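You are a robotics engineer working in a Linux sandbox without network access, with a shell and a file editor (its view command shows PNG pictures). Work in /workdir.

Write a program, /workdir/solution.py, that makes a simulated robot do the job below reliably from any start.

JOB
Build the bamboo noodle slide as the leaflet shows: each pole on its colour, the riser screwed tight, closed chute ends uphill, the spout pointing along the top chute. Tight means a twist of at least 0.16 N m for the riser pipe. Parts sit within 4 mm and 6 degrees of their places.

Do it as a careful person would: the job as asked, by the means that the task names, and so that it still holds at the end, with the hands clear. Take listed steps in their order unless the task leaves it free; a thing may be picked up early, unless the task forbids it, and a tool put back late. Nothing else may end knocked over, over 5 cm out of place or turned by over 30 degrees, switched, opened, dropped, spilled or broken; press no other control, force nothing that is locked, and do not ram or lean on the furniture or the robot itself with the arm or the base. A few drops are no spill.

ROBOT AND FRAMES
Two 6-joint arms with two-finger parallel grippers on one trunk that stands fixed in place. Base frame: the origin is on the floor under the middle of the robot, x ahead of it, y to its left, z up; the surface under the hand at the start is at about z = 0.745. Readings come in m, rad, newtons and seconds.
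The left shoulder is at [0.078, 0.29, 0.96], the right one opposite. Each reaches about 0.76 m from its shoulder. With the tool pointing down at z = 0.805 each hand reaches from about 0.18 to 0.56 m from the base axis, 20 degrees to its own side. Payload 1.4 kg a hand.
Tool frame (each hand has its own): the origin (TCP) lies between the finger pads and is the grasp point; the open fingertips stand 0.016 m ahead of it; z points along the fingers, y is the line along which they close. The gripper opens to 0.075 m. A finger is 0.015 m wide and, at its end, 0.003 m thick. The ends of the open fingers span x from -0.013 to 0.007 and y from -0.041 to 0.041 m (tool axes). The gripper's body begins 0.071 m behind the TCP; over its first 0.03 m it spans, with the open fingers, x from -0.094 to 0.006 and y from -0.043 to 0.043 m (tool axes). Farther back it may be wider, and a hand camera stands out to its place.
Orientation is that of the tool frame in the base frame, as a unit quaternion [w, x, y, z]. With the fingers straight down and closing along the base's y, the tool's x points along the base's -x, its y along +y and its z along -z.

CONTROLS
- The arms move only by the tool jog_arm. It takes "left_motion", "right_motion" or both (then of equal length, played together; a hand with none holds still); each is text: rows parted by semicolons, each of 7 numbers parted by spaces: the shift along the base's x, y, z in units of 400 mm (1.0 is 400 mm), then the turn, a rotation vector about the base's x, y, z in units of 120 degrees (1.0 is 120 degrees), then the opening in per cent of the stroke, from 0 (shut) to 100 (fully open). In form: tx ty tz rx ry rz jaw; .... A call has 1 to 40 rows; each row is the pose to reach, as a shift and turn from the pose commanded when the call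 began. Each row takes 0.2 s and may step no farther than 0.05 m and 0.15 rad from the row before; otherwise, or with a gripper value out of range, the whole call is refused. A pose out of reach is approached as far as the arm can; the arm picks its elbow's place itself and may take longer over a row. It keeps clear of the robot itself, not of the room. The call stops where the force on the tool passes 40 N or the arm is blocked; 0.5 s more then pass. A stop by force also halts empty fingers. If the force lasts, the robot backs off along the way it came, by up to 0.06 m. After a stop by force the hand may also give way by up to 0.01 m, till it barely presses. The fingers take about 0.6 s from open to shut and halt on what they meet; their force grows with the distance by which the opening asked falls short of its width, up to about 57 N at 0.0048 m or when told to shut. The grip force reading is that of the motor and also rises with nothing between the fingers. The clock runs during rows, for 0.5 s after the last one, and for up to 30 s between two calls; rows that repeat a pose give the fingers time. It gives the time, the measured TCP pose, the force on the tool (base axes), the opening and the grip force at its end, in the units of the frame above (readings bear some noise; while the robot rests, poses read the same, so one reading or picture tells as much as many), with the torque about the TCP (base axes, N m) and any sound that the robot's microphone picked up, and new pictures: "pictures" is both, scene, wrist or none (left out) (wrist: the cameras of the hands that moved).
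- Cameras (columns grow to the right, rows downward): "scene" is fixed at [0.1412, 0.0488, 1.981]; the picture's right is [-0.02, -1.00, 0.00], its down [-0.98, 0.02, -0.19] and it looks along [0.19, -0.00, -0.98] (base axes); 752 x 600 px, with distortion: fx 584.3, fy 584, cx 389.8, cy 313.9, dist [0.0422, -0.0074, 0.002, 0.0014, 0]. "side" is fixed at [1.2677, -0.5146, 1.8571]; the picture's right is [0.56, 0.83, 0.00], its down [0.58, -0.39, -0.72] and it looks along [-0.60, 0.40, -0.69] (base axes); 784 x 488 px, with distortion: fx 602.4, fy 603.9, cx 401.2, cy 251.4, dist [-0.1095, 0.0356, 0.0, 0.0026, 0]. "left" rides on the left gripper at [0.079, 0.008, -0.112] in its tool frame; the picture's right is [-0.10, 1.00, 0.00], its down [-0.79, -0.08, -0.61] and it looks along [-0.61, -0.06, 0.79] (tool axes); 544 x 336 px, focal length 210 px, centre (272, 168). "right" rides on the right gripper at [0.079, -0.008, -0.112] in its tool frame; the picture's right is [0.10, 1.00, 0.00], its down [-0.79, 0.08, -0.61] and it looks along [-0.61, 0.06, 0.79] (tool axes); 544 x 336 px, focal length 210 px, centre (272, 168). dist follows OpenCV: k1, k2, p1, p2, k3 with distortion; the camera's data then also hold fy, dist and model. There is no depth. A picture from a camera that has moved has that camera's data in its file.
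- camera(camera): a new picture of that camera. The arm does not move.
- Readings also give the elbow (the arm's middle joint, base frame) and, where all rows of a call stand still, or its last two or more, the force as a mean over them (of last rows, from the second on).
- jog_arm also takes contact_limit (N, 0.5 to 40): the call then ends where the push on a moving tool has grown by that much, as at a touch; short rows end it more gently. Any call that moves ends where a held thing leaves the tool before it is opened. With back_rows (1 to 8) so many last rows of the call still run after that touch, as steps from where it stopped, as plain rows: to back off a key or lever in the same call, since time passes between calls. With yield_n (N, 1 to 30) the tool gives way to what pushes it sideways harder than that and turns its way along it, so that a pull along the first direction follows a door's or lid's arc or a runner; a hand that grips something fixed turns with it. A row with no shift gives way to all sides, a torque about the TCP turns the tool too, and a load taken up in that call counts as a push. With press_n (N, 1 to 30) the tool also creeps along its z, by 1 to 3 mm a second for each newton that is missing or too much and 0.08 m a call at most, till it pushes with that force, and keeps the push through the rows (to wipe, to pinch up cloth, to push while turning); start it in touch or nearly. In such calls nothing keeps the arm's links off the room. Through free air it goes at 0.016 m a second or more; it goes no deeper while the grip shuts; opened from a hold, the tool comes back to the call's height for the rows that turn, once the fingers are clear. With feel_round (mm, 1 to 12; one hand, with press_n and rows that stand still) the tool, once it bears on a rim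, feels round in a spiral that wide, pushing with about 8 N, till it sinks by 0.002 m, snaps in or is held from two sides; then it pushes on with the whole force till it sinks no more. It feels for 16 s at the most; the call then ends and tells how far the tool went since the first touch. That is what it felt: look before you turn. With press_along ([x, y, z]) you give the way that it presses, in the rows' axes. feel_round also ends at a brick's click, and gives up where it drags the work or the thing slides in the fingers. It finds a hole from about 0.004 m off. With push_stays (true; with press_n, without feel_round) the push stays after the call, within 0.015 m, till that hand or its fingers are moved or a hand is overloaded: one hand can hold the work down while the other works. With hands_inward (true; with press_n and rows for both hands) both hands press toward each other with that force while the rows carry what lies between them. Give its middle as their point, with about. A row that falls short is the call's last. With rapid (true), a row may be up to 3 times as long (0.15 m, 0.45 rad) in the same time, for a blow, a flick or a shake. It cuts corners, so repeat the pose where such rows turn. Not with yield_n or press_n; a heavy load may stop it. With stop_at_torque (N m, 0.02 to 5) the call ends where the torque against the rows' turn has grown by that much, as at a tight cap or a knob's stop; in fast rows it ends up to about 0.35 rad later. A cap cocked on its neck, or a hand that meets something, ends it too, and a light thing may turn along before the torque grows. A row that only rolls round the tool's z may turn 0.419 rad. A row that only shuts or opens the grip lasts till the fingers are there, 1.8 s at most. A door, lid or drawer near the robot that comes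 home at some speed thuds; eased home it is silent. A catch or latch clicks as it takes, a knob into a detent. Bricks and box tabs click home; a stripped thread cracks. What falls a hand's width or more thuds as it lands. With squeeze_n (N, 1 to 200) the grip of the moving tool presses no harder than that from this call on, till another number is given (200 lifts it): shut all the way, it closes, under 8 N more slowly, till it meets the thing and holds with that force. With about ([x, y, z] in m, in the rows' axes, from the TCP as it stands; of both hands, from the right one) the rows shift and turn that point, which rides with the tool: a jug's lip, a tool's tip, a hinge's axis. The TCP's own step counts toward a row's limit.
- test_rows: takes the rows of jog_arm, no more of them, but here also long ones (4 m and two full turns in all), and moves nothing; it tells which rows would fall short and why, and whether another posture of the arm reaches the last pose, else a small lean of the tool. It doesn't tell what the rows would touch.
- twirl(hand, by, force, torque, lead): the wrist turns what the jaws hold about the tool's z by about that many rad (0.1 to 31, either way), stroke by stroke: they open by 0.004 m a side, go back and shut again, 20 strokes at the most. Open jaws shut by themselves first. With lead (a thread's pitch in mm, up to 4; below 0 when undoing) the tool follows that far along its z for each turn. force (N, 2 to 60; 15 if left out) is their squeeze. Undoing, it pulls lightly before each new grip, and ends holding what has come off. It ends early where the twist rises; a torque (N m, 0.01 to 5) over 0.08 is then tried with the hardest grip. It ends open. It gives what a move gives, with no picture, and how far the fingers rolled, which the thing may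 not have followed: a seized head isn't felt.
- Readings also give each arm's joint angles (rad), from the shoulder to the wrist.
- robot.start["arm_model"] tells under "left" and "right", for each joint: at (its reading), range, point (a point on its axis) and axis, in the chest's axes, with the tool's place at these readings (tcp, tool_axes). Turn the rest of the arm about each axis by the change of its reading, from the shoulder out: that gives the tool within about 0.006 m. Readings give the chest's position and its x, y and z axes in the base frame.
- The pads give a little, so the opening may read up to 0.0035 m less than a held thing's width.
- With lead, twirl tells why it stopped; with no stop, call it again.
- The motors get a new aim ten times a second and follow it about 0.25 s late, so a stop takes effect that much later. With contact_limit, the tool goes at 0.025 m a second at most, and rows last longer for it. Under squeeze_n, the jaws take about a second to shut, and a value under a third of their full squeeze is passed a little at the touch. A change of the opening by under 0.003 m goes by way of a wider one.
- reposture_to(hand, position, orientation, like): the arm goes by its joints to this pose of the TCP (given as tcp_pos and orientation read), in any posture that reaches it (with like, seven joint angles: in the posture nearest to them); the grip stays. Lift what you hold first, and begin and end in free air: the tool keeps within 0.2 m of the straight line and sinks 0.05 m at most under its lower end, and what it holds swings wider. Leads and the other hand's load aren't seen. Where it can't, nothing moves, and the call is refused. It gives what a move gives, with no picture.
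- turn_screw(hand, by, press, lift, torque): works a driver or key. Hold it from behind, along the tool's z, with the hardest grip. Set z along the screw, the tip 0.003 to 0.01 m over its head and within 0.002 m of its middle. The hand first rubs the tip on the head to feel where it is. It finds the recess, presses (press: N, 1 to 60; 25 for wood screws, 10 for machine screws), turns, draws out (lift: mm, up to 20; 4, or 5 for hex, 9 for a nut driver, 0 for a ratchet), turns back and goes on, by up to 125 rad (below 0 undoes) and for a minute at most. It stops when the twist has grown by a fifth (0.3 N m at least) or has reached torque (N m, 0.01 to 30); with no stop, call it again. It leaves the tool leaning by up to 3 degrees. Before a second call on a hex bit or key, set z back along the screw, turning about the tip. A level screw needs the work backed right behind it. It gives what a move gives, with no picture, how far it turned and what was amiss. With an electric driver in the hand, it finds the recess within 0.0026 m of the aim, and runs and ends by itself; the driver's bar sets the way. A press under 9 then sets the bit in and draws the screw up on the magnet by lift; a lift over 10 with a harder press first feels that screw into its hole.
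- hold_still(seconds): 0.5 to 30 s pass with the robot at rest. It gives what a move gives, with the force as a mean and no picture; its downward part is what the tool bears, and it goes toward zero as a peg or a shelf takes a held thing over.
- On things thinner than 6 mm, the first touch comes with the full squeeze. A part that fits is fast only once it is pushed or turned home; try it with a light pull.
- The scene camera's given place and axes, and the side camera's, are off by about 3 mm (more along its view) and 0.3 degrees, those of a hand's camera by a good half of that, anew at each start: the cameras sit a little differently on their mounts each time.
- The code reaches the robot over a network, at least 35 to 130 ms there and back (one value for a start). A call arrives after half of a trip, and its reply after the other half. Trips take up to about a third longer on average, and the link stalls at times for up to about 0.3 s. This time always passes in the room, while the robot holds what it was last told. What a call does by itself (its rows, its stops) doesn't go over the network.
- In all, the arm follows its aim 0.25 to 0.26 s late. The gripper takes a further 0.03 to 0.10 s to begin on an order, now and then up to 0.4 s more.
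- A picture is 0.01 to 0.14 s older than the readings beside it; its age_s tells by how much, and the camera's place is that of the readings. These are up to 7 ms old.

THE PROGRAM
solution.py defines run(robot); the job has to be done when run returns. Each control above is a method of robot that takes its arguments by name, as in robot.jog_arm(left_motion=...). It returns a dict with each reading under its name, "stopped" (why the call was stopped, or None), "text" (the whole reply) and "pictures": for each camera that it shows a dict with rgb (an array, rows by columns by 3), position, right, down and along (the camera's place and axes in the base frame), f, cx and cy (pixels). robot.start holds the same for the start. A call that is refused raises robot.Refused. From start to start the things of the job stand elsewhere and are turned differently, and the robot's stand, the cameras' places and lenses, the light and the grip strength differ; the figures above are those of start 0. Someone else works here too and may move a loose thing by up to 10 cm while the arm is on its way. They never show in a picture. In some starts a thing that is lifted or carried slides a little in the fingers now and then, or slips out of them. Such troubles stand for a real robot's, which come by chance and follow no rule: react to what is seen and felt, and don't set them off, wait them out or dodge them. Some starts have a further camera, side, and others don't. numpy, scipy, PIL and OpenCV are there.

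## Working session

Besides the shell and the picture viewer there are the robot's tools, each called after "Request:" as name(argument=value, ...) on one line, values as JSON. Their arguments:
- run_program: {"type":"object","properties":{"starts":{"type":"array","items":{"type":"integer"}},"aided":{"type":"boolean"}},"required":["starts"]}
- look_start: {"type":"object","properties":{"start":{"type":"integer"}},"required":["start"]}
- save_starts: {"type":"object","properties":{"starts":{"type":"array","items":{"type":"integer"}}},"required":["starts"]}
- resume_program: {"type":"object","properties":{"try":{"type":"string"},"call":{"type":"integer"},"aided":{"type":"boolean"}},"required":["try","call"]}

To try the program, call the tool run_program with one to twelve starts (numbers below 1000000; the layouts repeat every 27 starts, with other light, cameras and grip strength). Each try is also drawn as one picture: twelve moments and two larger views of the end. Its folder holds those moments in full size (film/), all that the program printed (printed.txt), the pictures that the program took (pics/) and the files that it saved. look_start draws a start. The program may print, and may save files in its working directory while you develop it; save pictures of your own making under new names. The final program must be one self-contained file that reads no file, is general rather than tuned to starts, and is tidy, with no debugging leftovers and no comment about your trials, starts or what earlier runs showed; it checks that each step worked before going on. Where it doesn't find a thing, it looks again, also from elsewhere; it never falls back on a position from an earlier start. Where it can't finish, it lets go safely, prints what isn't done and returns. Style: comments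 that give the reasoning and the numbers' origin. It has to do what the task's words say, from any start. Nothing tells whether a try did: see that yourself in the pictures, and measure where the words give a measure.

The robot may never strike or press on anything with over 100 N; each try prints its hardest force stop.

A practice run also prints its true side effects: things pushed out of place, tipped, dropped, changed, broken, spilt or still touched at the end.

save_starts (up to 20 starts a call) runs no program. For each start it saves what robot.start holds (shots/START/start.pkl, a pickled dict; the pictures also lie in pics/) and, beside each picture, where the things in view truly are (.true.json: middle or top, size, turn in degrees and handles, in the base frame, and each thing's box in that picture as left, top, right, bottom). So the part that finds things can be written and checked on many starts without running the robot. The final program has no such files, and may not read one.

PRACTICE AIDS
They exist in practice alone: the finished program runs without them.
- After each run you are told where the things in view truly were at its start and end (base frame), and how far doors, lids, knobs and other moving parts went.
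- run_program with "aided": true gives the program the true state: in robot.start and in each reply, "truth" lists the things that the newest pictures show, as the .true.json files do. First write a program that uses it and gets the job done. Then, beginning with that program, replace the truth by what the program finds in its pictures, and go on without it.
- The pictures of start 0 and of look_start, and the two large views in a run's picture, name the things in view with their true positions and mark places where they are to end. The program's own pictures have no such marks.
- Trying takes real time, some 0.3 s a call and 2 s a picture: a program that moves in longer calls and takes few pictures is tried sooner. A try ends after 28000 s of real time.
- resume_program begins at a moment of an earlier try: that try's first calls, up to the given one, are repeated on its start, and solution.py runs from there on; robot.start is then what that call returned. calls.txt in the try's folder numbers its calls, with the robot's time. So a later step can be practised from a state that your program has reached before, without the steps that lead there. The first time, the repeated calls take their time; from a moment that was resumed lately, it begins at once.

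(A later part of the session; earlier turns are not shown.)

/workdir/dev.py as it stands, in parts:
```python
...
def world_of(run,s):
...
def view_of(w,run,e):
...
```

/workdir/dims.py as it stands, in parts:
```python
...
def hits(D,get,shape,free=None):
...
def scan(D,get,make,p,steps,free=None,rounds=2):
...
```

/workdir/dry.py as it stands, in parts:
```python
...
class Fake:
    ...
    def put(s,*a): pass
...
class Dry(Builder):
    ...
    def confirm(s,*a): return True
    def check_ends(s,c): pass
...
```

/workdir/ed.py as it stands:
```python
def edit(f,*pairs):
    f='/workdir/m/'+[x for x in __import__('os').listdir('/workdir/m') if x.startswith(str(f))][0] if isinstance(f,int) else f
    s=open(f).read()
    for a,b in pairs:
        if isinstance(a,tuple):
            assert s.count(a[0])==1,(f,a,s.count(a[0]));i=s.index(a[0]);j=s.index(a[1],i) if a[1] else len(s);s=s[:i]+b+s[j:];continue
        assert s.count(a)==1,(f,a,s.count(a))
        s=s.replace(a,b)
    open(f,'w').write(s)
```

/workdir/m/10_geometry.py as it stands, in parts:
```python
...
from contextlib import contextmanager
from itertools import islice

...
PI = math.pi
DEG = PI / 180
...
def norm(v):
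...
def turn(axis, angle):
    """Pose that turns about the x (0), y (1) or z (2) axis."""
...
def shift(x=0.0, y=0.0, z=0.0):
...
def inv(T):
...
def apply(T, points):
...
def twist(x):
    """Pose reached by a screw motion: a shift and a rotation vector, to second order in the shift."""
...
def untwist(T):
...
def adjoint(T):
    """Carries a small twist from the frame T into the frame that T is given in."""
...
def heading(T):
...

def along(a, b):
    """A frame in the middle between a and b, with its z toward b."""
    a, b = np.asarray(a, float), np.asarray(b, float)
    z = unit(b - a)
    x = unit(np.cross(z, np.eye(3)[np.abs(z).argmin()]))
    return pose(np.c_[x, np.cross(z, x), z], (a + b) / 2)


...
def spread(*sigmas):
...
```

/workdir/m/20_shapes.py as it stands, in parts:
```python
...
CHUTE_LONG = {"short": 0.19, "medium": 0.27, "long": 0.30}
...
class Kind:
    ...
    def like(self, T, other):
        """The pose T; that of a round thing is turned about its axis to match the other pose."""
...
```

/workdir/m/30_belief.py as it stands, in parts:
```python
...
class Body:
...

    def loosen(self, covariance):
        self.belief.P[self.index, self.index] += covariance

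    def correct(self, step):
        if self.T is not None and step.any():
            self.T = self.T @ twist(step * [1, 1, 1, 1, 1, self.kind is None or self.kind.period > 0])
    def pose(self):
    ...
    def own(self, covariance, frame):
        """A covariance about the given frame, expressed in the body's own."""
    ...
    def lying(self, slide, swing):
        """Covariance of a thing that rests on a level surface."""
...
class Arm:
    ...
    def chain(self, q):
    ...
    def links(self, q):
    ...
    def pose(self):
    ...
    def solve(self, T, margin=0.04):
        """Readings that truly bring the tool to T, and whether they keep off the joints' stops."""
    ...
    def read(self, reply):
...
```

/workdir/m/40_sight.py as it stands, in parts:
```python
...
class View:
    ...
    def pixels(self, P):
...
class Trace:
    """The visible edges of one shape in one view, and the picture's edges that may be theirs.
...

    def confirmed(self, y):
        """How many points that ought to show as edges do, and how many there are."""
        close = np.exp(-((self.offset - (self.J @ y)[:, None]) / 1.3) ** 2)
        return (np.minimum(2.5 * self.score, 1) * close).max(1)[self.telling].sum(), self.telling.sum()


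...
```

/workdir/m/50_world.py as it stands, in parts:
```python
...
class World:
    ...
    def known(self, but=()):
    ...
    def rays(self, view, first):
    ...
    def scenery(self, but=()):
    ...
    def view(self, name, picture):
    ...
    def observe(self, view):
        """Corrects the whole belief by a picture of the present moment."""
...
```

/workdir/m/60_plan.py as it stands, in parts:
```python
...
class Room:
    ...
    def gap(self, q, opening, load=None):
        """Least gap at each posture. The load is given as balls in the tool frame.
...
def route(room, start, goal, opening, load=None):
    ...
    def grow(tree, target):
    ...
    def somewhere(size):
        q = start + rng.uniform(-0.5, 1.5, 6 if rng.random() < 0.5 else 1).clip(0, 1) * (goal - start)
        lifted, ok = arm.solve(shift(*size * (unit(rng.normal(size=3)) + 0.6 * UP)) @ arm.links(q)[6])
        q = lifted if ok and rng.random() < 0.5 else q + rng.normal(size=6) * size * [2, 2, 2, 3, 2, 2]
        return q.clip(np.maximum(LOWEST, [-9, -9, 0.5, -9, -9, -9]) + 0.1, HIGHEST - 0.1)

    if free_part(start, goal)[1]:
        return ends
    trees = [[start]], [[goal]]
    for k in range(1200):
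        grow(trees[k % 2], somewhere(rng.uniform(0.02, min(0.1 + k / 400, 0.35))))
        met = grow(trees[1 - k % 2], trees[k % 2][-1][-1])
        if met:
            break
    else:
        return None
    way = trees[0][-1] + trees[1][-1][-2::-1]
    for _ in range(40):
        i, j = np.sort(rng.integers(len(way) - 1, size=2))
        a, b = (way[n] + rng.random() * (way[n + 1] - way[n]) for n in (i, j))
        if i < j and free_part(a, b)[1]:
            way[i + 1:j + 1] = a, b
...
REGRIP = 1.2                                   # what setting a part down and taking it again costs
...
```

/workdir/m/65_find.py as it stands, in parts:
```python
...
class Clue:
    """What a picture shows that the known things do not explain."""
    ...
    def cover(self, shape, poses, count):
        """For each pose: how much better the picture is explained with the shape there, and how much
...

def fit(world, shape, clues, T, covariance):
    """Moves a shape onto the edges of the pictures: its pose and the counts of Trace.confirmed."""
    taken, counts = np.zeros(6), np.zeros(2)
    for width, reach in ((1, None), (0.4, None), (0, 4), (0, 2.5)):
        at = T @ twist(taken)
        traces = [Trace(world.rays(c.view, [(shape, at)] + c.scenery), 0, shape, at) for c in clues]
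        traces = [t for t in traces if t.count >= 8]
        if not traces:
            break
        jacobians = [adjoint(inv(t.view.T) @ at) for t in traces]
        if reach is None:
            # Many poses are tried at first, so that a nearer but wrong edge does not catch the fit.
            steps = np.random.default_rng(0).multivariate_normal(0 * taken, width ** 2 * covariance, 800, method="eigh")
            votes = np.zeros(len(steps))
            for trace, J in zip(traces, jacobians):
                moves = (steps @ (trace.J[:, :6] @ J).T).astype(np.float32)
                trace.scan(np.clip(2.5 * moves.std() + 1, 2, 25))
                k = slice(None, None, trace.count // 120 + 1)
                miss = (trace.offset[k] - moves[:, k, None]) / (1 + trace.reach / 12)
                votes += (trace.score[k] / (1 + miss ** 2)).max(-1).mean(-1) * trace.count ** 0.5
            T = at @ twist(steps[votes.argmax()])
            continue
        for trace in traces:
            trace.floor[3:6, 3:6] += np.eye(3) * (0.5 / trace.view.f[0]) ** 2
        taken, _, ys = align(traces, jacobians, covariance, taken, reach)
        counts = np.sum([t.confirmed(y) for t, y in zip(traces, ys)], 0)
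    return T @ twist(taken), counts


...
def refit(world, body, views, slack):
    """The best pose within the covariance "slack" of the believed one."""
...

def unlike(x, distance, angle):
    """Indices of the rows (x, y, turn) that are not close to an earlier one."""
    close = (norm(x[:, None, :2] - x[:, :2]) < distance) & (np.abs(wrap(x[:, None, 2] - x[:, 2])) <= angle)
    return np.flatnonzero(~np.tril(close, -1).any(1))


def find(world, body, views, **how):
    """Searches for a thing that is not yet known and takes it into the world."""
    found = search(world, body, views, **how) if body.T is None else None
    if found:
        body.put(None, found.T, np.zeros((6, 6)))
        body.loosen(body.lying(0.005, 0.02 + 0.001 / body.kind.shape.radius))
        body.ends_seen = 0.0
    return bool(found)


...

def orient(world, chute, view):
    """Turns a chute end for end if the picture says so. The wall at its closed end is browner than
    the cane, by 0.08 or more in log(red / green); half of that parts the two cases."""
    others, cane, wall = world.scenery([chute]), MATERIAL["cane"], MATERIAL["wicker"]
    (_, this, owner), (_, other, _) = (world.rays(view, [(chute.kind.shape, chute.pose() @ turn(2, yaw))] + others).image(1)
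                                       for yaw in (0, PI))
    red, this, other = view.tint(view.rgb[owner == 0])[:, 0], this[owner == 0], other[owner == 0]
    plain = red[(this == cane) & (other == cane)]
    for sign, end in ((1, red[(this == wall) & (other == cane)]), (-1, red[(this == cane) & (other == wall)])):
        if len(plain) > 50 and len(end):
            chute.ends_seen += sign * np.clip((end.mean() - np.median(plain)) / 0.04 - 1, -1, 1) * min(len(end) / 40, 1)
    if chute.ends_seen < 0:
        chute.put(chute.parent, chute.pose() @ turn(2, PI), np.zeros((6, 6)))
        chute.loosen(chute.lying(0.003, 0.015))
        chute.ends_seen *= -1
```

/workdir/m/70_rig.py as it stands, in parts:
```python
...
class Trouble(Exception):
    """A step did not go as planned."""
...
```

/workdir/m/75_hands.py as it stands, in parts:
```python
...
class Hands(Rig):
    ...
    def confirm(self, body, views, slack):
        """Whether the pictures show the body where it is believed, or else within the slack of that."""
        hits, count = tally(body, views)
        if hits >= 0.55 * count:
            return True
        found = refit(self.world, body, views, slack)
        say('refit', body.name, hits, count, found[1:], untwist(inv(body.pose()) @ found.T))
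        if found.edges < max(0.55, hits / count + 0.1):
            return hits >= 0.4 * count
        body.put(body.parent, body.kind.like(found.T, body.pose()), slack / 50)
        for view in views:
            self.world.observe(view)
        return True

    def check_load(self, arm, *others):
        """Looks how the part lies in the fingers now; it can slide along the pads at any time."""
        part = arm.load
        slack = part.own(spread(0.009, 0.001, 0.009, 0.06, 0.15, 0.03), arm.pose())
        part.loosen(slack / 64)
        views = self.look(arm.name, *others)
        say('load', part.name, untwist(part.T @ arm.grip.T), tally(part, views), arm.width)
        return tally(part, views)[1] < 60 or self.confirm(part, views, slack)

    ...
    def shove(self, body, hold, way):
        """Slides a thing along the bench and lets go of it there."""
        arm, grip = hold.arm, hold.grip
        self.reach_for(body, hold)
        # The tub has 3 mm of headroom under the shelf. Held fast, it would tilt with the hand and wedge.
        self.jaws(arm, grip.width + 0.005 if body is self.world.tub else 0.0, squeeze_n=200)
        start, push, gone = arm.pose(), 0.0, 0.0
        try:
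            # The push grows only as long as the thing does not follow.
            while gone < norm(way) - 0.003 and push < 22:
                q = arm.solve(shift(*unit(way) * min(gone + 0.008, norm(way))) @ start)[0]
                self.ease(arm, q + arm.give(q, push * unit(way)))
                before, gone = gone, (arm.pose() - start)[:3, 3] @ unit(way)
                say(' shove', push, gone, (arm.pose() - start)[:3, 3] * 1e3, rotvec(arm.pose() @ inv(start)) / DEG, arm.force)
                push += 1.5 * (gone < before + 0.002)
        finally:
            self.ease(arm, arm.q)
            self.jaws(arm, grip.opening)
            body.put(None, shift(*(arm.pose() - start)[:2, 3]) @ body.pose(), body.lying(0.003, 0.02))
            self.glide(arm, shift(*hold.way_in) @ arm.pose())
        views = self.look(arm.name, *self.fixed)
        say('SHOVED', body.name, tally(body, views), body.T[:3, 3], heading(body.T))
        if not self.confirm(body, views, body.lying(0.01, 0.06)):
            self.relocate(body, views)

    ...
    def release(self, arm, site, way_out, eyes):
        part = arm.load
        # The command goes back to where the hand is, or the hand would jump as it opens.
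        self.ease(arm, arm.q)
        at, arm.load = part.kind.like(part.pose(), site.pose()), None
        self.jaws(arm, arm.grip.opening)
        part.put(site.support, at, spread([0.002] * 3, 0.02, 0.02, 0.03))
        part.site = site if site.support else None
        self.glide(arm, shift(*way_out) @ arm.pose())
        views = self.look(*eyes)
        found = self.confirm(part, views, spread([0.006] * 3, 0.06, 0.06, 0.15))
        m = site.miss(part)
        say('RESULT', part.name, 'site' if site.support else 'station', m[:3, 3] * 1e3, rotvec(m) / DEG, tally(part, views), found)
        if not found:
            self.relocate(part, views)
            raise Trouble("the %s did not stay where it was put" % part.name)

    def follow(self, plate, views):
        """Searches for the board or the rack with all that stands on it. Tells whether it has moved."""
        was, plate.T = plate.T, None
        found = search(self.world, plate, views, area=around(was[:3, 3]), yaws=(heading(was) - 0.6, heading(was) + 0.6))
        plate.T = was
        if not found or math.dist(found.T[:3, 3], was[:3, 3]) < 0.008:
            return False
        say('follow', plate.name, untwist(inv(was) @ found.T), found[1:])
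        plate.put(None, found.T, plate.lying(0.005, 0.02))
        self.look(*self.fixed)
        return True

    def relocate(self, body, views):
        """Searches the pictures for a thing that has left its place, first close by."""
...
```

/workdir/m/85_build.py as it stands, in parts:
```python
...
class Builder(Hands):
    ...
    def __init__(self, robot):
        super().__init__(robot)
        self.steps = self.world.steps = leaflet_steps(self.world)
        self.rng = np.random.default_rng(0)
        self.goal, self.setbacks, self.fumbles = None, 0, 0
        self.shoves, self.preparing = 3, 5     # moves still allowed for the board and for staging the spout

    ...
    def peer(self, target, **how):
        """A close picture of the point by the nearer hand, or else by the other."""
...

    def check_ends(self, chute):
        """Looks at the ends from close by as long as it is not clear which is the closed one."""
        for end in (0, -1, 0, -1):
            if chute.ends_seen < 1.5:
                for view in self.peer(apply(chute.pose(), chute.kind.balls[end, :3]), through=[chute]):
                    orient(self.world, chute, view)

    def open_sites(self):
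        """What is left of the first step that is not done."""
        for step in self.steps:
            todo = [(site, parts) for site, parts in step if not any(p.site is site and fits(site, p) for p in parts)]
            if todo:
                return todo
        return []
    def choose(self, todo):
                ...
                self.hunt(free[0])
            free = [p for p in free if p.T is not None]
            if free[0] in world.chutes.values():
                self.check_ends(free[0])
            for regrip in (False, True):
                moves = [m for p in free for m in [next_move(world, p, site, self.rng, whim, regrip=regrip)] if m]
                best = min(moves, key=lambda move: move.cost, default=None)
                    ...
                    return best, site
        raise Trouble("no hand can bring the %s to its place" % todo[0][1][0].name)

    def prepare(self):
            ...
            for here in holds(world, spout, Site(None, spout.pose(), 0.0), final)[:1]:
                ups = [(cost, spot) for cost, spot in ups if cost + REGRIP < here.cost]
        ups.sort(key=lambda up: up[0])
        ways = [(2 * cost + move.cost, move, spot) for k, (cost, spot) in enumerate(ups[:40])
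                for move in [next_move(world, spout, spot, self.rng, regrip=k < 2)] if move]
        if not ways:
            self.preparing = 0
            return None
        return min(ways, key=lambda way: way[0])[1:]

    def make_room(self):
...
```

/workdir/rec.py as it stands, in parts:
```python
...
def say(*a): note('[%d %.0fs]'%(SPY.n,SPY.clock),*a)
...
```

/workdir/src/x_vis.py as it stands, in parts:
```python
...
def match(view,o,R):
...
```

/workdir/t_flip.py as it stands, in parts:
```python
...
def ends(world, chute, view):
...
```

View /workdir/v/m.png

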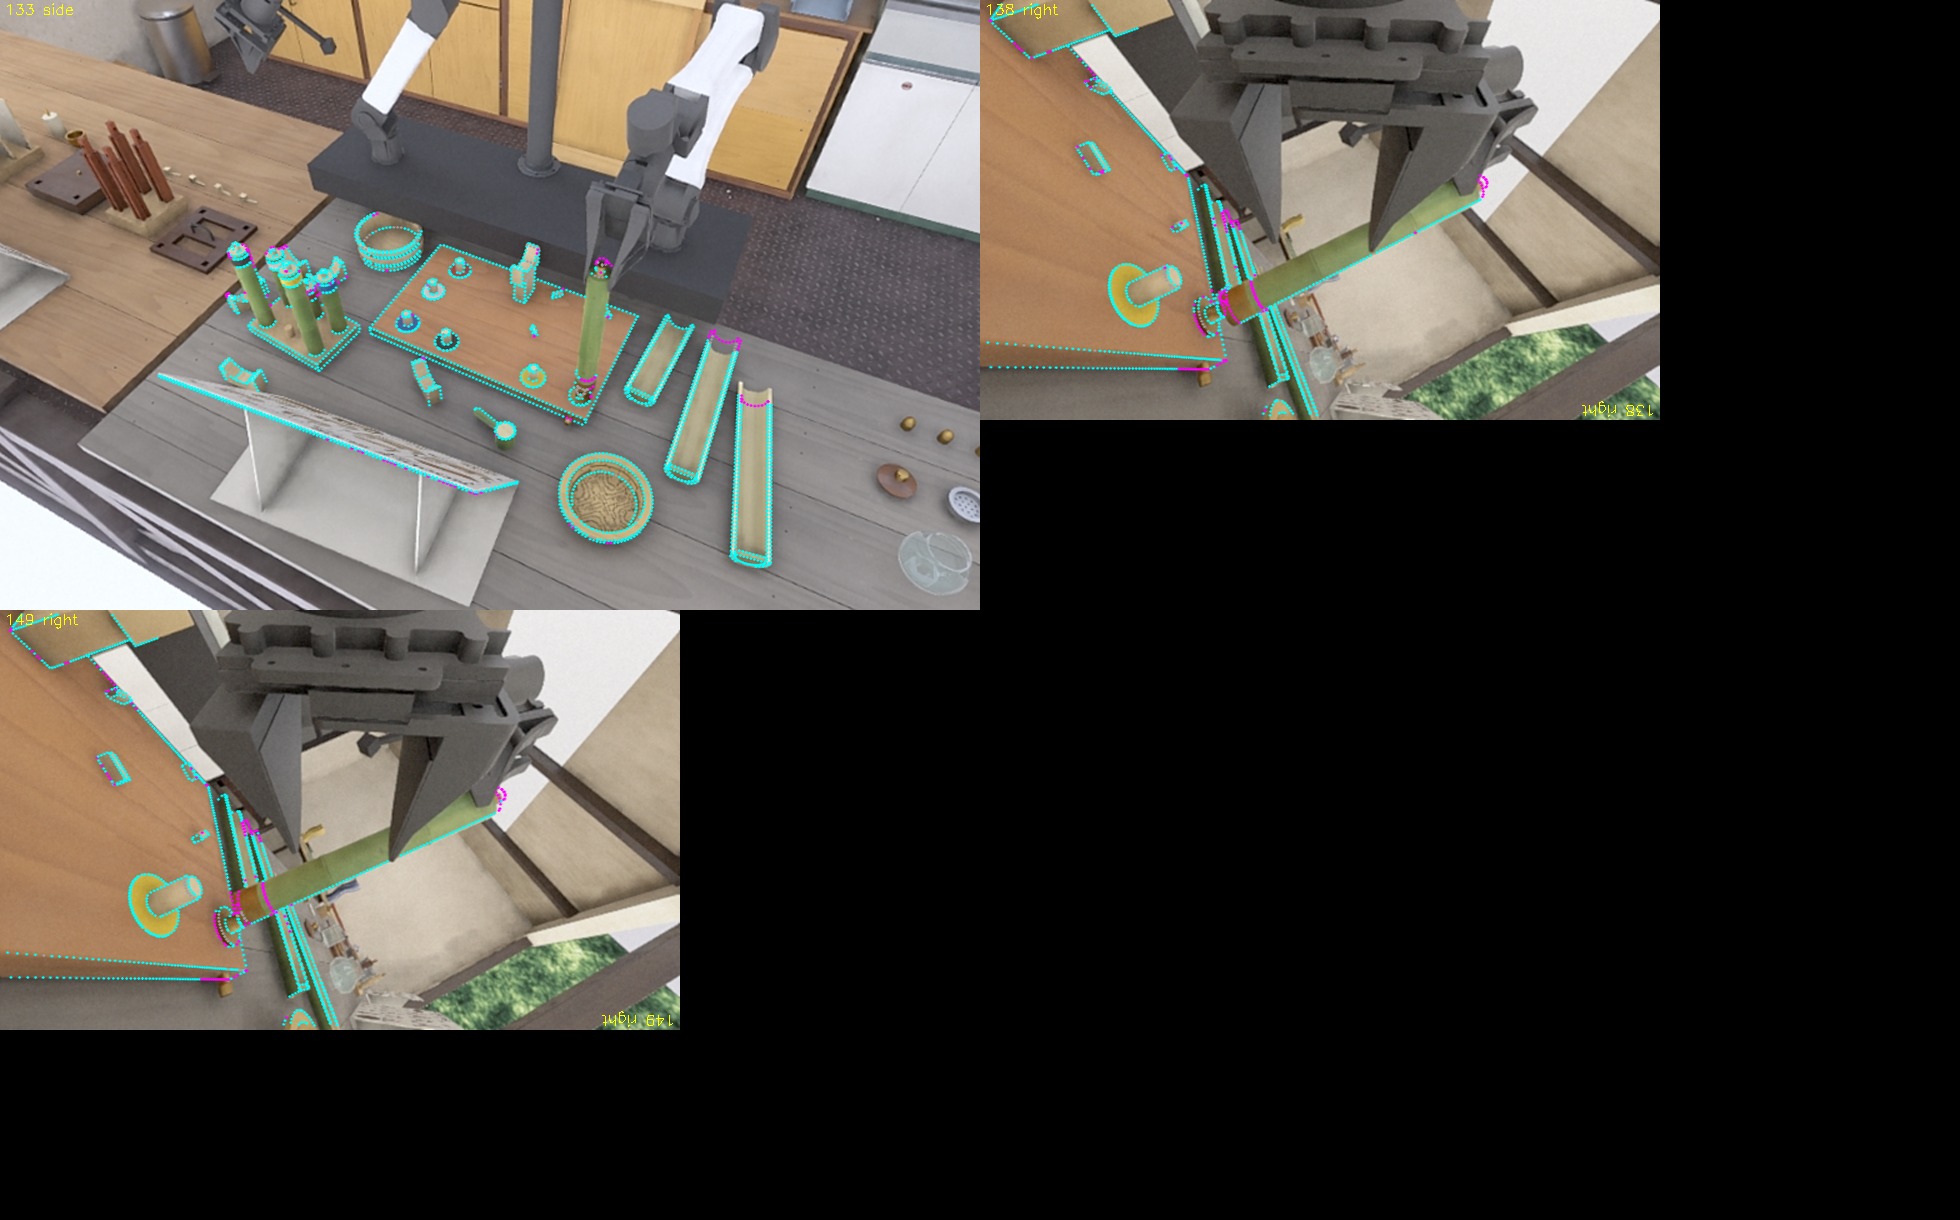

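```bash
cd /workdir && cp -r m m_bak3 && cat > e6.py <<'EOF'
exec(open('ed.py').read())
edit(10,("from itertools import islice","from itertools import islice, permutations"))
edit(40,("""    def confirmed(self, y):
        \"\"\"How many points that ought to show as edges do, and how many there are.\"\"\"
        close = np.exp(-((self.offset - (self.J @ y)[:, None]) / 1.3) ** 2)
        return (np.minimum(2.5 * self.score, 1) * close).max(1)[self.telling].sum(), self.telling.sum()
""","""    def hits(self, moves):
        \"\"\"From 0 to 1, whether each point lies on an edge once it is moved by so many pixels.\"\"\"
        close = np.exp(-((self.offset - moves[..., None]) / 1.3) ** 2)
        return (np.minimum(2.5 * self.score, 1) * close).max(-1) * self.telling

    def confirmed(self, y):
        \"\"\"How many points that ought to show as edges do, and how many there are.\"\"\"
        return self.hits(self.J @ y).sum(), self.telling.sum()
"""))
edit(65,("def unlike(x, distance, angle):",'''def slipped(world, body, views, slack):
    """A pose within the slack at which clearly more edges match than at the believed one, or None.

    A pipe that slides along its axis still matches with its long sides, and these outvote its ends.
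    So the directions that the matching edges tell least about are searched one by one."""
    shape, T, others = body.kind.shape, body.pose(), world.scenery([body])
    variances, axes = np.linalg.eigh(slack)
    root = axes * np.sqrt(np.maximum(variances, 0))
    traces = [Trace(world.rays(view, [(shape, T)] + others), 0, shape, T) for view in views]
    pairs = [(t, t.J[:, :6] @ adjoint(inv(t.view.T) @ T) @ root) for t in traces if t.count >= 8]
    told = np.zeros((6, 6))
    for trace, J in pairs:
        trace.scan(np.clip(2 * norm(J).max(), 2, 25))
        told += (J.T * trace.hits(np.zeros(trace.count))) @ J
    steps = (np.linspace(-2, 2, 81)[:, None, None] * np.linalg.eigh(told)[1].T).reshape(-1, 6)
    gains = sum(t.hits(steps @ J.T).sum(1) - t.hits(np.zeros(t.count)).sum() for t, J in pairs) + np.zeros(len(steps))
    step = root @ steps[gains.argmax()]
    return step, gains.max()


def unlike(x, distance, angle):'''),
("def orient(world, chute, view):",'''def sort_chutes(world, views):
    """Deals the three lengths out to the chutes that have been found, all at once: with an end in the
    shade a short one passes for a longer one, but then the longer one is left over."""
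    chutes = list(world.chutes.values())
    places, table = [c for c in chutes if c.T is not None], {}
    for place in places:
        clues, poses = [Clue(world, view, [place]) for view in views], place.pose() @ shift(np.arange(-30, 31) * 0.002)
        for size, chute in world.chutes.items():
            gain = sum(clue.cover(chute.kind.shape, poses, 1500)[0] for clue in clues) * CHUTE_LONG[size]
            table[place, chute] = gain.max(), poses[gain.argmax()]
    deals = sorted(permutations(chutes, len(places)), key=lambda deal: -sum(table[pair][0] for pair in zip(places, deal)))
    return places, deals, table


def orient(world, chute, view):'''))
EOF
python3 e6.py && cat > t.py <<'EOF'
exec(open('dev.py').read())
import os
for run in sorted(glob.glob('runs/01[78]_*')):
    run=os.path.basename(run)
    run=run if os.path.isdir('runs/'+run) else None
    globals()['rundir']=lambda r:'/workdir/runs/'+r
    tr=trace(run);m=[e for e in tr if e[0]=='mark'][0]
    L=[e for e in tr if e[0]=='look' and e[1]<=m[1]]
    w=world_of(run,m[3]);views=[]
    for e in L[-11:]:
        w2=world_of(run,e[4]);v=view_of(w2,run,e);views.append(v)
    for name,vs in (('all',views),('scene',[v for v in views if v.camera.name=='scene'][-1:])):
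        t=time.time();places,deals,table=sort_chutes(w,vs)
        sc=[sum(table[p][0] for p in zip(places,d)) for d in deals]
        print(run,name,len(vs),[p.name[0] for p in places],[c.name[0] for c in deals[0]],np.round(sc[:3],3),[round(1e3*(inv(p.pose())@table[p,c][1])[0,3]) for p,c in zip(places,deals[0])],'%.1fs'%(time.time()-t))
EOF
OMP_NUM_THREADS=1 python3 t.py
```

```text
017_start0 all 11 ['s', 'm', 'l'] ['s', 'm', 'l'] [1.611 1.547 1.488] [-2, 0, -2] 2.7s
017_start0 scene 1 ['s', 'm', 'l'] ['s', 'm', 'l'] [0.456 0.424 0.394] [-2, -2, 0] 0.3s
017_start1 all 11 ['s', 'm', 'l'] ['s', 'm', 'l'] [1.861 1.753 1.75 ] [0, 2, -2] 2.6s
017_start1 scene 1 ['s', 'm', 'l'] ['s', 'm', 'l'] [0.437 0.427 0.407] [-4, -8, -2] 0.3s
017_start13 all 11 ['s', 'm', 'l'] ['s', 'm', 'l'] [1.21  1.178 1.151] [0, 0, 2] 2.3s
017_start13 scene 1 ['s', 'm', 'l'] ['s', 'm', 'l'] [0.409 0.408 0.366] [-4, -2, 2] 0.3s
017_start21 all 11 ['s', 'm', 'l'] ['s', 'm', 'l'] [1.139 1.081 0.957] [0, 0, 0] 2.2s
017_start21 scene 1 ['s', 'm', 'l'] ['s', 'm', 'l'] [0.464 0.427 0.368] [0, 0, 0] 0.3s
017_start25 all 11 ['s', 'm', 'l'] ['s', 'm', 'l'] [0.855 0.783 0.695] [-2, -2, 0] 2.1s
017_start25 scene 1 ['s', 'm', 'l'] ['s', 'm', 'l'] [0.475 0.441 0.384] [-2, -2, -2] 0.2s
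017_start5 all 11 ['s', 'm', 'l'] ['s', 'm', 'l'] [1.    0.986 0.893] [-2, -2, -2] 2.7s
017_start5 scene 1 ['s', 'm', 'l'] ['s', 'l', 'm'] [0.334 0.33  0.325] [-4, 12, -18] 0.3s
018_start1 all 11 ['s', 'm', 'l'] ['s', 'l', 'm'] [1.536 1.462 1.461] [0, 14, -16] 2.7s
018_start1 scene 1 ['s', 'm', 'l'] ['s', 'l', 'm'] [0.435 0.419 0.406] [-4, 12, -18] 0.3s
018_start13 all 11 ['s', 'm', 'l'] ['s', 'm', 'l'] [1.274 1.235 1.222] [0, -2, -2] 2.5s
018_start13 scene 1 ['s', 'm', 'l'] ['s', 'm', 'l'] [0.411 0.41  0.366] [-4, -2, 2] 0.3s
018_start5 all 11 ['s', 'm', 'l'] ['s', 'm', 'l'] [1.04  1.024 0.923] [-2, 0, 0] 2.6s
018_start5 scene 1 ['s', 'm', 'l'] ['s', 'l', 'm'] [0.334 0.333 0.325] [-4, 12, -18] 0.3s
018_start9 all 11 ['s', 'm', 'l'] ['s', 'm', 'l'] [0.861 0.828 0.738] [-2, -2, -2] 2.4s
018_start9 scene 1 ['s', 'm', 'l'] ['s', 'm', 'l'] [0.487 0.456 0.396] [0, 0, 0] 0.2s
```

```bash
cd /workdir && cat > e6.py <<'EOF'
exec(open('ed.py').read())
edit(65,(("def sort_chutes(world, views):","def orient(world, chute, view):"),'''def sort_chutes(world, views):
    """Deals the three lengths out to the chutes that have been found, all at once: with an end in the
    shade a short one passes for a longer one, but then the longer one is left over."""
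    chutes = list(world.chutes.values())
    places, table = [c for c in chutes if c.T is not None], {}

    def support(shape, T, others):
        """Matching edge points less half of all, at the best of a few places along the chute."""
        traces, slides = outlines(world, shape, T, others, views), np.linspace(-0.01, 0.01, 21)
        score = 0 * slides
        for trace, J in traces:
            trace.scan(np.clip(0.01 * np.abs(J[:, 0]).max(), 2, 25))
            score += trace.hits(slides[:, None] * J[:, 0]).sum(1) - trace.telling.sum() / 2
        return score.max(), T @ shift(slides[score.argmax()])

    for place in places:
        for chute in chutes:
            spare = np.ptp(chute.kind.shape.points[:, 0]) - np.ptp(place.kind.shape.points[:, 0])
            table[place, chute] = max((support(chute.kind.shape, place.pose() @ shift(x), world.scenery([place]))
                                       for x in {-spare / 2, 0, spare / 2}), key=lambda result: result[0])
    deals = sorted(permutations(chutes, len(places)), key=lambda deal: -sum(table[pair][0] for pair in zip(places, deal)))
    return places, deals, table


'''),
(("def slipped(world, body, views, slack):","def unlike(x, distance, angle):"),'''def slipped(world, body, views, slack):
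    """A pose within the slack at which clearly more edges match than at the believed one, or None.

    A pipe that slides along its axis still matches with its long sides, and these outvote its ends.
    So the directions that the matching edges tell least about are searched one by one."""
    variances, axes = np.linalg.eigh(slack)
    root, told = axes * np.sqrt(np.maximum(variances, 0)), np.zeros((6, 6))
    traces = [(trace, J @ root) for trace, J in outlines(world, body.kind.shape, body.pose(), world.scenery([body]), views)]
    for trace, J in traces:
        trace.scan(np.clip(2 * norm(J).max(), 2, 25))
        told += (J.T * trace.hits(np.zeros(trace.count))) @ J
    steps = (np.linspace(-2, 2, 81)[:, None, None] * np.linalg.eigh(told)[1].T).reshape(-1, 6)
    gains = sum(t.hits(steps @ J.T).sum(1) - t.hits(np.zeros(t.count)).sum() for t, J in traces) + np.zeros(len(steps))
    step = root @ steps[gains.argmax()]
    return step, gains.max()


'''),
("def fit(world, shape, clues, T, covariance):",'''def outlines(world, shape, T, others, views):
    """The traces of a shape at the pose T, each with the pixels that a twist of the shape moves it by."""
    traces = [Trace(world.rays(view, [(shape, T)] + others), 0, shape, T) for view in views]
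    return [(t, t.J[:, :6] @ adjoint(inv(t.view.T) @ T)) for t in traces if t.count >= 8]


def fit(world, shape, clues, T, covariance):'''))
EOF
python3 e6.py && sed -i 's/np.round(sc\[:3\],3)/np.round(sc[:3])/' t.py && OMP_NUM_THREADS=1 python3 t.py
```

```text
017_start0 all 11 ['s', 'm', 'l'] ['s', 'm', 'l'] [1073. 1007. 1000.] [0, 0, 0] 1.3s
017_start0 scene 1 ['s', 'm', 'l'] ['s', 'm', 'l'] [120. 104.  98.] [-1, -2, -1] 0.1s
017_start1 all 11 ['s', 'm', 'l'] ['s', 'm', 'l'] [788. 715. 631.] [-1, 0, -1] 1.3s
017_start1 scene 1 ['s', 'm', 'l'] ['s', 'm', 'l'] [118. 109. 103.] [-2, 5, -2] 0.1s
017_start13 all 11 ['s', 'm', 'l'] ['s', 'm', 'l'] [681. 626. 583.] [0, 0, 0] 1.1s
017_start13 scene 1 ['s', 'm', 'l'] ['s', 'm', 'l'] [124. 122. 111.] [0, -1, 0] 0.2s
017_start21 all 11 ['s', 'm', 'l'] ['s', 'm', 'l'] [461. 384. 338.] [-1, 0, -1] 0.9s
017_start21 scene 1 ['s', 'm', 'l'] ['s', 'm', 'l'] [118.  90.  77.] [-1, -1, -1] 0.1s
017_start25 all 11 ['s', 'm', 'l'] ['s', 'm', 'l'] [477. 441. 382.] [-1, 0, 0] 1.1s
017_start25 scene 1 ['s', 'm', 'l'] ['s', 'm', 'l'] [110.  89.  75.] [-2, -2, -2] 0.1s
017_start5 all 11 ['s', 'm', 'l'] ['s', 'm', 'l'] [397. 383. 319.] [-1, -1, -1] 0.8s
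017_start5 scene 1 ['s', 'm', 'l'] ['s', 'l', 'm'] [117. 115. 104.] [-2, 13, -18] 0.1s
018_start1 all 11 ['s', 'm', 'l'] ['s', 'l', 'm'] [639. 550. 549.] [0, 14, -16] 1.2s
018_start1 scene 1 ['s', 'm', 'l'] ['s', 'l', 'm'] [143. 132. 128.] [-1, 13, -17] 0.1s
018_start13 all 11 ['s', 'm', 'l'] ['s', 'm', 'l'] [891. 833. 831.] [-1, 0, 0] 1.2s
018_start13 scene 1 ['s', 'm', 'l'] ['s', 'm', 'l'] [125. 124. 115.] [-1, -1, -1] 0.1s
018_start5 all 11 ['s', 'm', 'l'] ['s', 'm', 'l'] [547. 524. 468.] [0, -1, 0] 0.9s
018_start5 scene 1 ['s', 'm', 'l'] ['s', 'm', 'l'] [119. 119. 107.] [-2, -2, -2] 0.1s
018_start9 all 11 ['s', 'm', 'l'] ['s', 'm', 'l'] [516. 498. 454.] [-1, -1, -1] 0.9s
018_start9 scene 1 ['s', 'm', 'l'] ['s', 'm', 'l'] [144. 122. 117.] [-1, -1, -1] 0.1s
```

```bash
cd /workdir && cat > t2.py <<'EOF'
exec(open('dev.py').read())
import os
rundir=lambda r:'/workdir/runs/'+r
allg=[]
for run in sys.argv[1:]:
    tr=trace(run);L={}
    for e in tr:
        if e[0]=='look': L.setdefault(e[1],e)
    last={e[1]:e for e in tr if e[0]=='look'}
    for l in open(rundir(run)+'/log.txt'):
        m=re.match(r'\[(\d+) \d+s\] (load|pregrasp|RESULT) ([a-z ]+?)( site| station)? \[',l)
        if not m: continue
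        n=int(m[1]);ns=[n]
        while ns[-1]-1 in L: ns.append(ns[-1]-1)
        if n not in L: continue
        w=world_of(run,last[n][4]);views=[]
        for k in ns:
            v=view_of(w,run,L[k]);v.T=v.camera.pose();views.append(v)
        c=[b for b in w.known() if b.name==m[3]]
        if m[2]=='load': b=[a.load for a in w.arms if a.load][0];slack=b.own(spread(0.009,0.001,0.009,0.06,0.15,0.03),b.parent.pose())
        else:
            b=min(c,key=lambda b:min(math.dist(b.pose()[:3,3],a.pose()[:3,3]) for a in w.arms))
            slack=b.lying(0.012,0.2) if m[2]=='pregrasp' else spread([0.006]*3,0.06,0.06,0.15)
        step,g=slipped(w,b,views,slack);cnt=sum(t.telling.sum() for t,_ in outlines(w,b.kind.shape,b.pose(),w.scenery([b]),views))
        far=norm(apply(twist(step),b.kind.shape.points)-b.kind.shape.points).max()
        allg.append((g,cnt,far))
        if g>4+.02*cnt and far>.0015: print(run[4:],n,m[2],m[3],len(views),'gain %.0f/%d'%(g,cnt),(step[:3]*1e3).round(1),(step[3:]/DEG).round(1))
print(len(allg))
EOF
export OMP_NUM_THREADS=1; (python3 t2.py 018_start1 018_start5 > v/a.txt 2>&1 &  python3 t2.py 018_start9 018_start13 > v/b.txt 2>&1; wait); cat v/a.txt v/b.txt | head -70
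```

```text
start1 138 load riser 2 gain 18/248 [ 0.   0.3 -6.2] [ 0.1 -0.2  0.1]
start1 160 load riser 2 gain 9/235 [ 0.5  0.1 -6.2] [ 0.  -0.4  0. ]
start1 169 load riser 2 gain 21/244 [-0.5 -0.5 -5.8] [-0.1  0.3 -0.1]
start1 180 load riser 2 gain 11/232 [-0.3 -0.5 -4.9] [-0.1  0.2 -0.1]
start1 823 load strainer 1 gain 15/168 [-1.1  0.2  4.2] [-0.7  2.6 -0.3]
start1 842 load strainer 2 gain 28/336 [ 0.   0.3 -0.3] [-1.   0.1  0.2]
start1 927 load short chute 1 gain 7/129 [9.3 0.  0.2] [0.1 0.3 0. ]
start5 160 RESULT riser 2 gain 13/315 [ 0.4 -0.2 -0.1] [  0.1  -0.1 -17.2]
258
start9 696 load strainer 1 gain 17/159 [-0.8  0.4  4.5] [-0.6  1.2 -0.2]
start13 828 load short chute 1 gain 6/120 [11.1  0.   0.2] [0.2 0.3 0. ]
start13 830 load short chute 1 gain 9/121 [12.5  0.   0.2] [0.1 0.3 0. ]
start13 932 RESULT spout 1 gain 7/114 [ 0.1  0.2 -3.6] [-0.2  1.2  0.1]
234
```

```bash
cd /workdir && cat > e6.py <<'EOF'
exec(open('ed.py').read())
edit(10,("def along(a, b):",'''def levelled(T, rest, about):
    """The pose "rest", slid and turned on its level so that one of its points comes under that of T."""
    a, b = apply(rest, about), apply(T, about)
    return shift(b[0], b[1]) @ turn(2, heading(T @ inv(rest))) @ shift(-a[0], -a[1]) @ rest


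def along(a, b):'''))
edit(65,('''    step = root @ steps[gains.argmax()]
    return step, gains.max()
''','''    # An end that is seen from close by has some twenty points.
    return body.pose() @ twist(root @ steps[gains.argmax()]) if gains.max() > 10 else None
'''),
('''shade a short one passes for a longer one, but then the longer one is left over."""
    chutes = list(world.chutes.values())
''','''shade a short one passes for a longer one, but then the longer one is left over.

    Tells by how many edge points the best deal leads."""
    chutes = [chute for chute in world.chutes.values() if chute.site is None]
'''),
('''    deals = sorted(permutations(chutes, len(places)), key=lambda deal: -sum(table[pair][0] for pair in zip(places, deal)))
    return places, deals, table
''','''    deals = [list(zip(places, deal)) for deal in permutations(chutes, len(places))]
    scores = np.array([sum(table[pair][0] for pair in deal) for deal in deals] + [-np.inf])
    changes = [(place, chute, place.ends_seen) for place, chute in deals[scores.argmax()] if place is not chute]
    for place, _, _ in changes:
        place.T = None
    for place, chute, evidence in changes:
        chute.lay(table[place, chute][1], 0.002, 0.005)
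        chute.ends_seen = evidence
    return np.ptp(np.sort(scores)[-2:])
'''),
('''        body.put(None, found.T, np.zeros((6, 6)))
        body.loosen(body.lying(0.005, 0.02 + 0.001 / body.kind.shape.radius))
''','''        body.lay(found.T, 0.005, 0.02 + 0.001 / body.kind.shape.radius)
'''),
('''        chute.put(chute.parent, chute.pose() @ turn(2, PI), np.zeros((6, 6)))
        chute.loosen(chute.lying(0.003, 0.015))
''','''        chute.put(chute.parent, chute.pose() @ turn(2, PI), chute.lying(0.003, 0.015))
'''))
edit(30,("    def loosen(self, covariance):\n        self.belief.P[self.index, self.index] += covariance\n\n    def correct(self, step):\n        if self.T",
'''    def lay(self, T, slide, swing):
        """Starts afresh from a pose in which it lies on a level surface."""
        self.put(None, T, np.zeros((6, 6)))
        self.loosen(self.lying(slide, swing))

    def loosen(self, covariance):
        self.belief.P[self.index, self.index] += covariance

    def correct(self, step):
        if self.T'''))
edit(75,(('''        if hits >= 0.55 * count:''','''    def check_load('''),'''        if hits >= 0.55 * count:
            T = slipped(self.world, body, views, slack)
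            if T is None:
                return True
            say('slipped', body.name, untwist(inv(body.pose()) @ T))
        else:
            found = refit(self.world, body, views, slack)
            say('refit', body.name, hits, count, found[1:], untwist(inv(body.pose()) @ found.T))
            if found.edges < max(0.55, hits / count + 0.1):
                return hits >= 0.4 * count
            T = found.T
        body.put(body.parent, body.kind.like(T, body.pose()), slack / 50)
        for view in views:
            self.world.observe(view)
        return True

'''),
('''        part.put(site.support, at, spread([0.002] * 3, 0.02, 0.02, 0.03))
        part.site = site if site.support else None
''','''        if site.support:
            part.put(site.support, at, spread([0.002] * 3, 0.02, 0.02, 0.03))
            part.site, slack = site, spread([0.006] * 3, 0.06, 0.06, 0.15)
        else:
            part.lay(levelled(at, site.pose(), part.kind.shape.middle), 0.002, 0.03)
            slack = part.lying(0.008, 0.2)
'''),
("self.confirm(part, views, spread([0.006] * 3, 0.06, 0.06, 0.15))","self.confirm(part, views, slack)"),
("            body.put(None, shift(*(arm.pose() - start)[:2, 3]) @ body.pose(), body.lying(0.003, 0.02))","            body.lay(shift(*(arm.pose() - start)[:2, 3]) @ body.pose(), 0.003, 0.02)"),
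("        plate.put(None, found.T, plate.lying(0.005, 0.02))","        plate.lay(found.T, 0.005, 0.02)"))
edit(85,(("    def check_ends(self, chute):","    def open_sites(self):"),'''    def check_chutes(self):
        """Looks at the ends of the loose chutes from close by till it is clear which chute is which,
        and which of its ends is the closed one."""
        world, views = self.world, list(self.views)
        loose = [c for c in world.chutes.values() if c.T is not None and c.site is None]
        ends = sorted((apply(c.pose(), c.kind.balls[end, :3]) for c in loose for end in (0, -1)), key=lambda end: end[0])
        for end in ends * 2:
            lead, loose = sort_chutes(world, views), [c for c in world.chutes.values() if c.T is not None and c.site is None]
            say('chutes', lead, [c.ends_seen for c in loose])
            if lead > 30 and all(chute.ends_seen > 1.5 for chute in loose):
                return
            for view in self.peer(end, through=loose):
                views.append(view)
                for chute in loose:
                    orient(world, chute, view)

'''),
('''            free = [p for p in free if p.T is not None]
            if free[0] in world.chutes.values():
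                self.check_ends(free[0])
''','''            if free[0] in world.chutes.values():
                self.check_chutes()
            free = [p for p in free if p.T is not None]
'''),
('''        raise Trouble("no hand can bring the %s to its place" % todo[0][1][0].name)
''','''        # It may lie otherwise than believed.
        for part in [p for p in free if p.site is None][:2]:
            self.relocate(part, self.peer(apply(part.pose(), part.kind.shape.middle), through=[part]))
        raise Trouble("no hand can bring the %s to its place" % parts[0].name)
'''),
('''                ups = [(cost, spot) for cost, spot in ups if cost + REGRIP < here.cost]
''','''                ups = [(cost, spot) for cost, spot in ups if cost + REGRIP < here.cost]
                self.preparing *= bool(ups)
'''),
('''        if not ways:
            self.preparing = 0
            return None
        return min(ways, key=lambda way: way[0])[1:]
''','''        return min(ways, key=lambda way: way[0])[1:] if ways else None
'''),
("self.shoves, self.preparing = 3, 5 ","self.shoves, self.preparing = 3, 8 "))
EOF
python3 e6.py && cat dry.py fake.py | head -120
```

```text
"""dry run: perfect kinematics, no pictures"""
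exec(open('/workdir/dev.py').read())
import traceback
orient=lambda *a:None
Wrench.tighten=lambda s:setattr(s.site,'tight',True)
class Fake:
    Refused=KeyError
    def __init__(s,st): s.start=st;s.n=0;s.clock=0;s.t0=time.time();s.tr=0;s.pics=0
    def put(s,*a): pass
class Blind:
    seen={}
class Dry(Builder):
    def look(s,*names): SPY.pics+=len(names);s.views=[Blind() for n in names];return s.views
    def jog(s,arm,postures,**o):
        assert np.isfinite(postures).all()
        SPY.n+=1;SPY.clock+=.7+.2*len(postures);arm.q=arm.aimed=np.array(postures[-1])
        room=Room(s.world,arm)
        arm.width=arm.opening or (arm.grip.width if arm.load else getattr(s,'next_width',.022))
        return False
    def take(s,part,hold): s.next_width=hold.grip.width;super().take(part,hold)
    def release(s,arm,site,*a):
        p=arm.load;super().release(arm,site,*a);p.put(site.support,site.pose(),np.zeros((6,6)))
    def confirm(s,*a): return True
    def check_ends(s,c): pass
    def hunt(s,p): raise Trouble('hunt')
for s in map(int,sys.argv[1:]):
    st=loadstart(s);SPY=Fake(st);b=Dry(SPY);w=b.world=layout(s);b.steps=w.steps=leaflet_steps(w);lines=[]
    def note(*a): lines.append(re.sub(r'(\d\.\d{4})\d+',r'\1',' '.join(map(str,a))))
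    import builtins;P=builtins.print;print=lambda *a:None
    for c in w.cameras: w.view(c,st['pictures'][c])
    for a in w.arms: a.load=None;a.opening=a.width=STROKE
    for t in w.things: t.site=None
    t=time.time()
    import signal;signal.signal(signal.SIGALRM,lambda *a:1/0);signal.alarm(200)
    try: b.build()
    except Exception: P(traceback.format_exc())
    open('v/dry%d.txt'%s,'w').write('\n'.join(lines))
    P(s,'%ds cpu, %d calls %d s sim %d pics, %d transfers'%(time.time()-t,SPY.n,SPY.clock,SPY.pics,sum('RESULT' in l for l in lines)),'left:',[p[0].name for _,p in b.open_sites()],[l for l in lines if 'TROUBLE' in l],flush=True)
"""kinematic stand-in for offline smoke tests"""
exec(open('dev.py').read())
for s in map(int,sys.argv[1:]):
    st=loadstart(s);w=World(st);t=time.time();o=[]
    for arm in w.arms:
        rest=np.array([1.3 * arm.side, -0.6, 2.1, 0.9, 0, 0]);room=Room(w,arm)
        way=route(room,arm.q,rest,.075);o.append((None if way is None else len(way),room.gap(np.array([arm.q,rest]),.075)))
        arm.q=rest
    print(s,o,round(time.time()-t,2))
print(arm.pose())
```

```bash
cd /workdir && sed -i 's/def check_ends(s,c): pass/def check_chutes(s): pass\n    def relocate(s,*a): pass/' dry.py && export OMP_NUM_THREADS=1; (python3 dry.py 0 1 2 3 4 5 6 7 8 9 10 11 12 13 > v/a.txt 2>&1 &  python3 dry.py $(seq 14 26) > v/b.txt 2>&1; wait); cat v/a.txt v/b.txt | cut -c1-200
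```

```text
Still running in the background as job /tmp/bash_jobs.1000/d283fd42ea87 (pid 7068).
```

```bash
cd /workdir && cat v/a.txt v/b.txt | cut -c1-200 | sed 's/ calls.*pics//'
```

```text
0 34s cpu, 376, 20 transfers left: [] []
1 60s cpu, 466, 23 transfers left: [] ['[287 745s] TROUBLE the right arm finds no free way', '[287 745s] TROUBLE the right arm finds no free way']
2 36s cpu, 426, 21 transfers left: [] []
3 37s cpu, 363, 19 transfers left: [] []
4 36s cpu, 389, 21 transfers left: [] []
5 44s cpu, 413, 20 transfers left: [] []
6 38s cpu, 415, 22 transfers left: [] []
7 39s cpu, 376, 20 transfers left: [] []
8 33s cpu, 376, 20 transfers left: [] []
9 36s cpu, 415, 21 transfers left: [] []
10 39s cpu, 402, 20 transfers left: [] []
11 39s cpu, 376, 20 transfers left: [] []
12 43s cpu, 389, 21 transfers left: [] []
13 48s cpu, 426, 21 transfers left: [] []
14 80s cpu, 377, 19 transfers left: [] []
15 35s cpu, 376, 20 transfers left: [] []
16 66s cpu, 390, 20 transfers left: [] []
17 41s cpu, 415, 23 transfers left: [] []
18 41s cpu, 378, 19 transfers left: [] []
19 40s cpu, 402, 22 transfers left: [] []
20 37s cpu, 376, 20 transfers left: [] []
21 36s cpu, 389, 21 transfers left: [] []
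22 36s cpu, 389, 21 transfers left: [] []
23 50s cpu, 376, 20 transfers left: [] []
24 37s cpu, 417, 20 transfers left: [] []
25 44s cpu, 415, 23 transfers left: [] []
26 43s cpu, 389, 21 transfers left: [] []
```

```bash
cd /workdir && grep -n -B7 -A6 -m1 TROUBLE v/dry1.txt | cut -c1-160; cat > t.py <<'EOF'
import sys
sys.argv=['dry.py']
exec(open('dry.py').read())
_route=route
def route(room,start,goal,opening,load=None):
    r=_route(room,start,goal,opening,load)
    if r is None:
        import builtins;a=room.arm
        builtins.print('FAIL',start,goal,room.gap(np.array([start,goal]),opening,load),a.links(start)[6][:3,3],a.links(goal)[6][:3,3],a.links(start)[6][:3,2],a.links(goal)[6][:3,2])
        builtins.print([apply(inv(a.shoulder @ turn(2, q[0])) @ a.chain(q)[4], np.zeros(3)) for q in (start,goal)])
        builtins.print(room.gap(np.linspace(start,goal,20),opening,load).round(3));raise SystemExit
    return r
sys.argv=['dry.py','1']
exec('for s in'+open('dry.py').read().split('for s in map(int,sys.argv[1:]):')[0][:0]+' [1]:'+open('dry.py').read().split('for s in map(int,sys.argv[1:]):')[1])
EOF
OMP_NUM_THREADS=1 python3 t.py
```

```text
251-[281 733s] MARK cycle
252-[281 733s] PLAN tub right direct 0.58 [-0.004  -0.063   0.0432] [ 0.2588  0.     -0.9659] 0.006
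253-[282 737s] pregrasp tub [0 0] [0. 0. 0. 0. 0. 0.]
254-[285 742s] at [ 0.  0. -0. -0.  0.  0.] [-0.3  0.1 -0.4]
255-[286 743s] shut 0.006 0.006 [-0.3  0.1 -0.4]
256-[287 745s] load tub [-0.  0.  0. -0. -0. -0.] [0 0] 0.006
257-[287 745s] then direct 0.37
258:[287 745s] TROUBLE the right arm finds no free way
259-[287 745s] then direct 0.37
260-[287 745s] TROUBLE the right arm finds no free way
261-[287 745s] then [ 0.317  -0.2017  0.745 ] 1.77
262-[288 747s] load tub [-0.  0.  0. -0. -0. -0.] [0 0] 0.006
263-[293 755s] RESULT tub station [ 0.0003 -0.0002  0.    ] [0. 0. 0.] [0 0] True
264-[294 760s] inspect []
FAIL [ 0.1992  0.0049  2.3846  0.5701 -0.1962 -0.8308] [1.1152 0.8775 1.0675 0.9689 0.1493 0.5929] [0.0147 0.0135] [ 0.3008 -0.251   0.8402] [0.2759 0.14   0.8472] [ 0.1294  0.2241 -0.9659] [ 0.2264  0.1255 -0.9659]
[array([0.2459, 0.    , 0.0533]), array([ 0.4897, -0.    ,  0.0629])]
[ 0.015  0.026  0.036  0.017 -0.001 -0.023 -0.021 -0.008 -0.012 -0.02  -0.026 -0.027 -0.032 -0.042 -0.026 -0.024 -0.017 -0.009  0.005  0.014]
```

```bash
cd /workdir && cat > e6.py <<'EOF'
exec(open('ed.py').read())
edit(60,('''    trees = [[start]], [[goal]]
''','''    trees = [[start]], [[goal]]
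    # Most ways lead over the things, so each tree first gets a trunk that rises straight up.
    for tree, end in zip(trees, ends):
        for q in arm.solve(shift(z=np.arange(1, 8) * 0.04) @ arm.links(end)[6])[0]:
            grow(tree, q)
'''))
EOF
python3 e6.py; sed -n '/    def solve/,/^    def [a-z]*(/p' m/30_belief.py | head -50; export OMP_NUM_THREADS=1; (python3 dry.py 1 14 > v/a.txt 2>&1 &  python3 dry.py 13 16 > v/b.txt 2>&1; wait); cat v/a.txt v/b.txt | cut -c1-200
```

```text
    def solve(self, T, margin=0.04):
        """Readings that truly bring the tool to T, and whether they keep off the joints' stops."""
        T = inv(self.base() @ self.shoulder) @ T @ inv(TOOL)
        w = T[..., :3, 3]
        q1 = np.arctan2(w[..., 1], w[..., 0])
        M = turn(2, -q1) @ T
        pitch = wrap(np.arctan2(M[..., 0, 2], M[..., 2, 2]) - PI / 2) + PI / 2
        r, z = M[..., 0, 3] - 0.02 - 0.074 * np.sin(pitch), w[..., 2] - 0.074 * np.cos(pitch)
        upper, fore, crank = 0.264, math.hypot(0.06, 0.245), math.atan2(0.06, 0.245)
        cosine = (r * r + z * z - upper ** 2 - fore ** 2) / (2 * upper * fore)
        elbow = np.arccos(np.clip(cosine, -1, 1))
        q2 = np.arctan2(r, z) - np.arctan2(fore * np.sin(elbow), upper + fore * np.cos(elbow))
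        q = np.stack([q1, q2, elbow + crank, pitch - q2 - elbow - crank,
                      -np.arcsin(np.clip(M[..., 1, 2], -1, 1)), np.arctan2(M[..., 1, 0], M[..., 1, 1])], -1)
        q = q - self.bend(q - self.bend(q))
        return q, (q[..., 2] > crank + 0.15 + 3 * margin) & (elbow > 0) & (self.slack(q) > margin) & (M[..., 0, 3] > 0.065)

    @staticmethod
    def slack(q):
1 58s cpu, 466 calls 1164 s sim 348 pics, 23 transfers left: [] ['[287 737s] TROUBLE the right arm finds no free way', '[287 737s] TROUBLE the right arm finds no free way']
14 74s cpu, 377 calls 1015 s sim 299 pics, 19 transfers left: [] []
13 38s cpu, 426 calls 1121 s sim 327 pics, 21 transfers left: [] []
16 62s cpu, 390 calls 1007 s sim 306 pics, 20 transfers left: [] []
```

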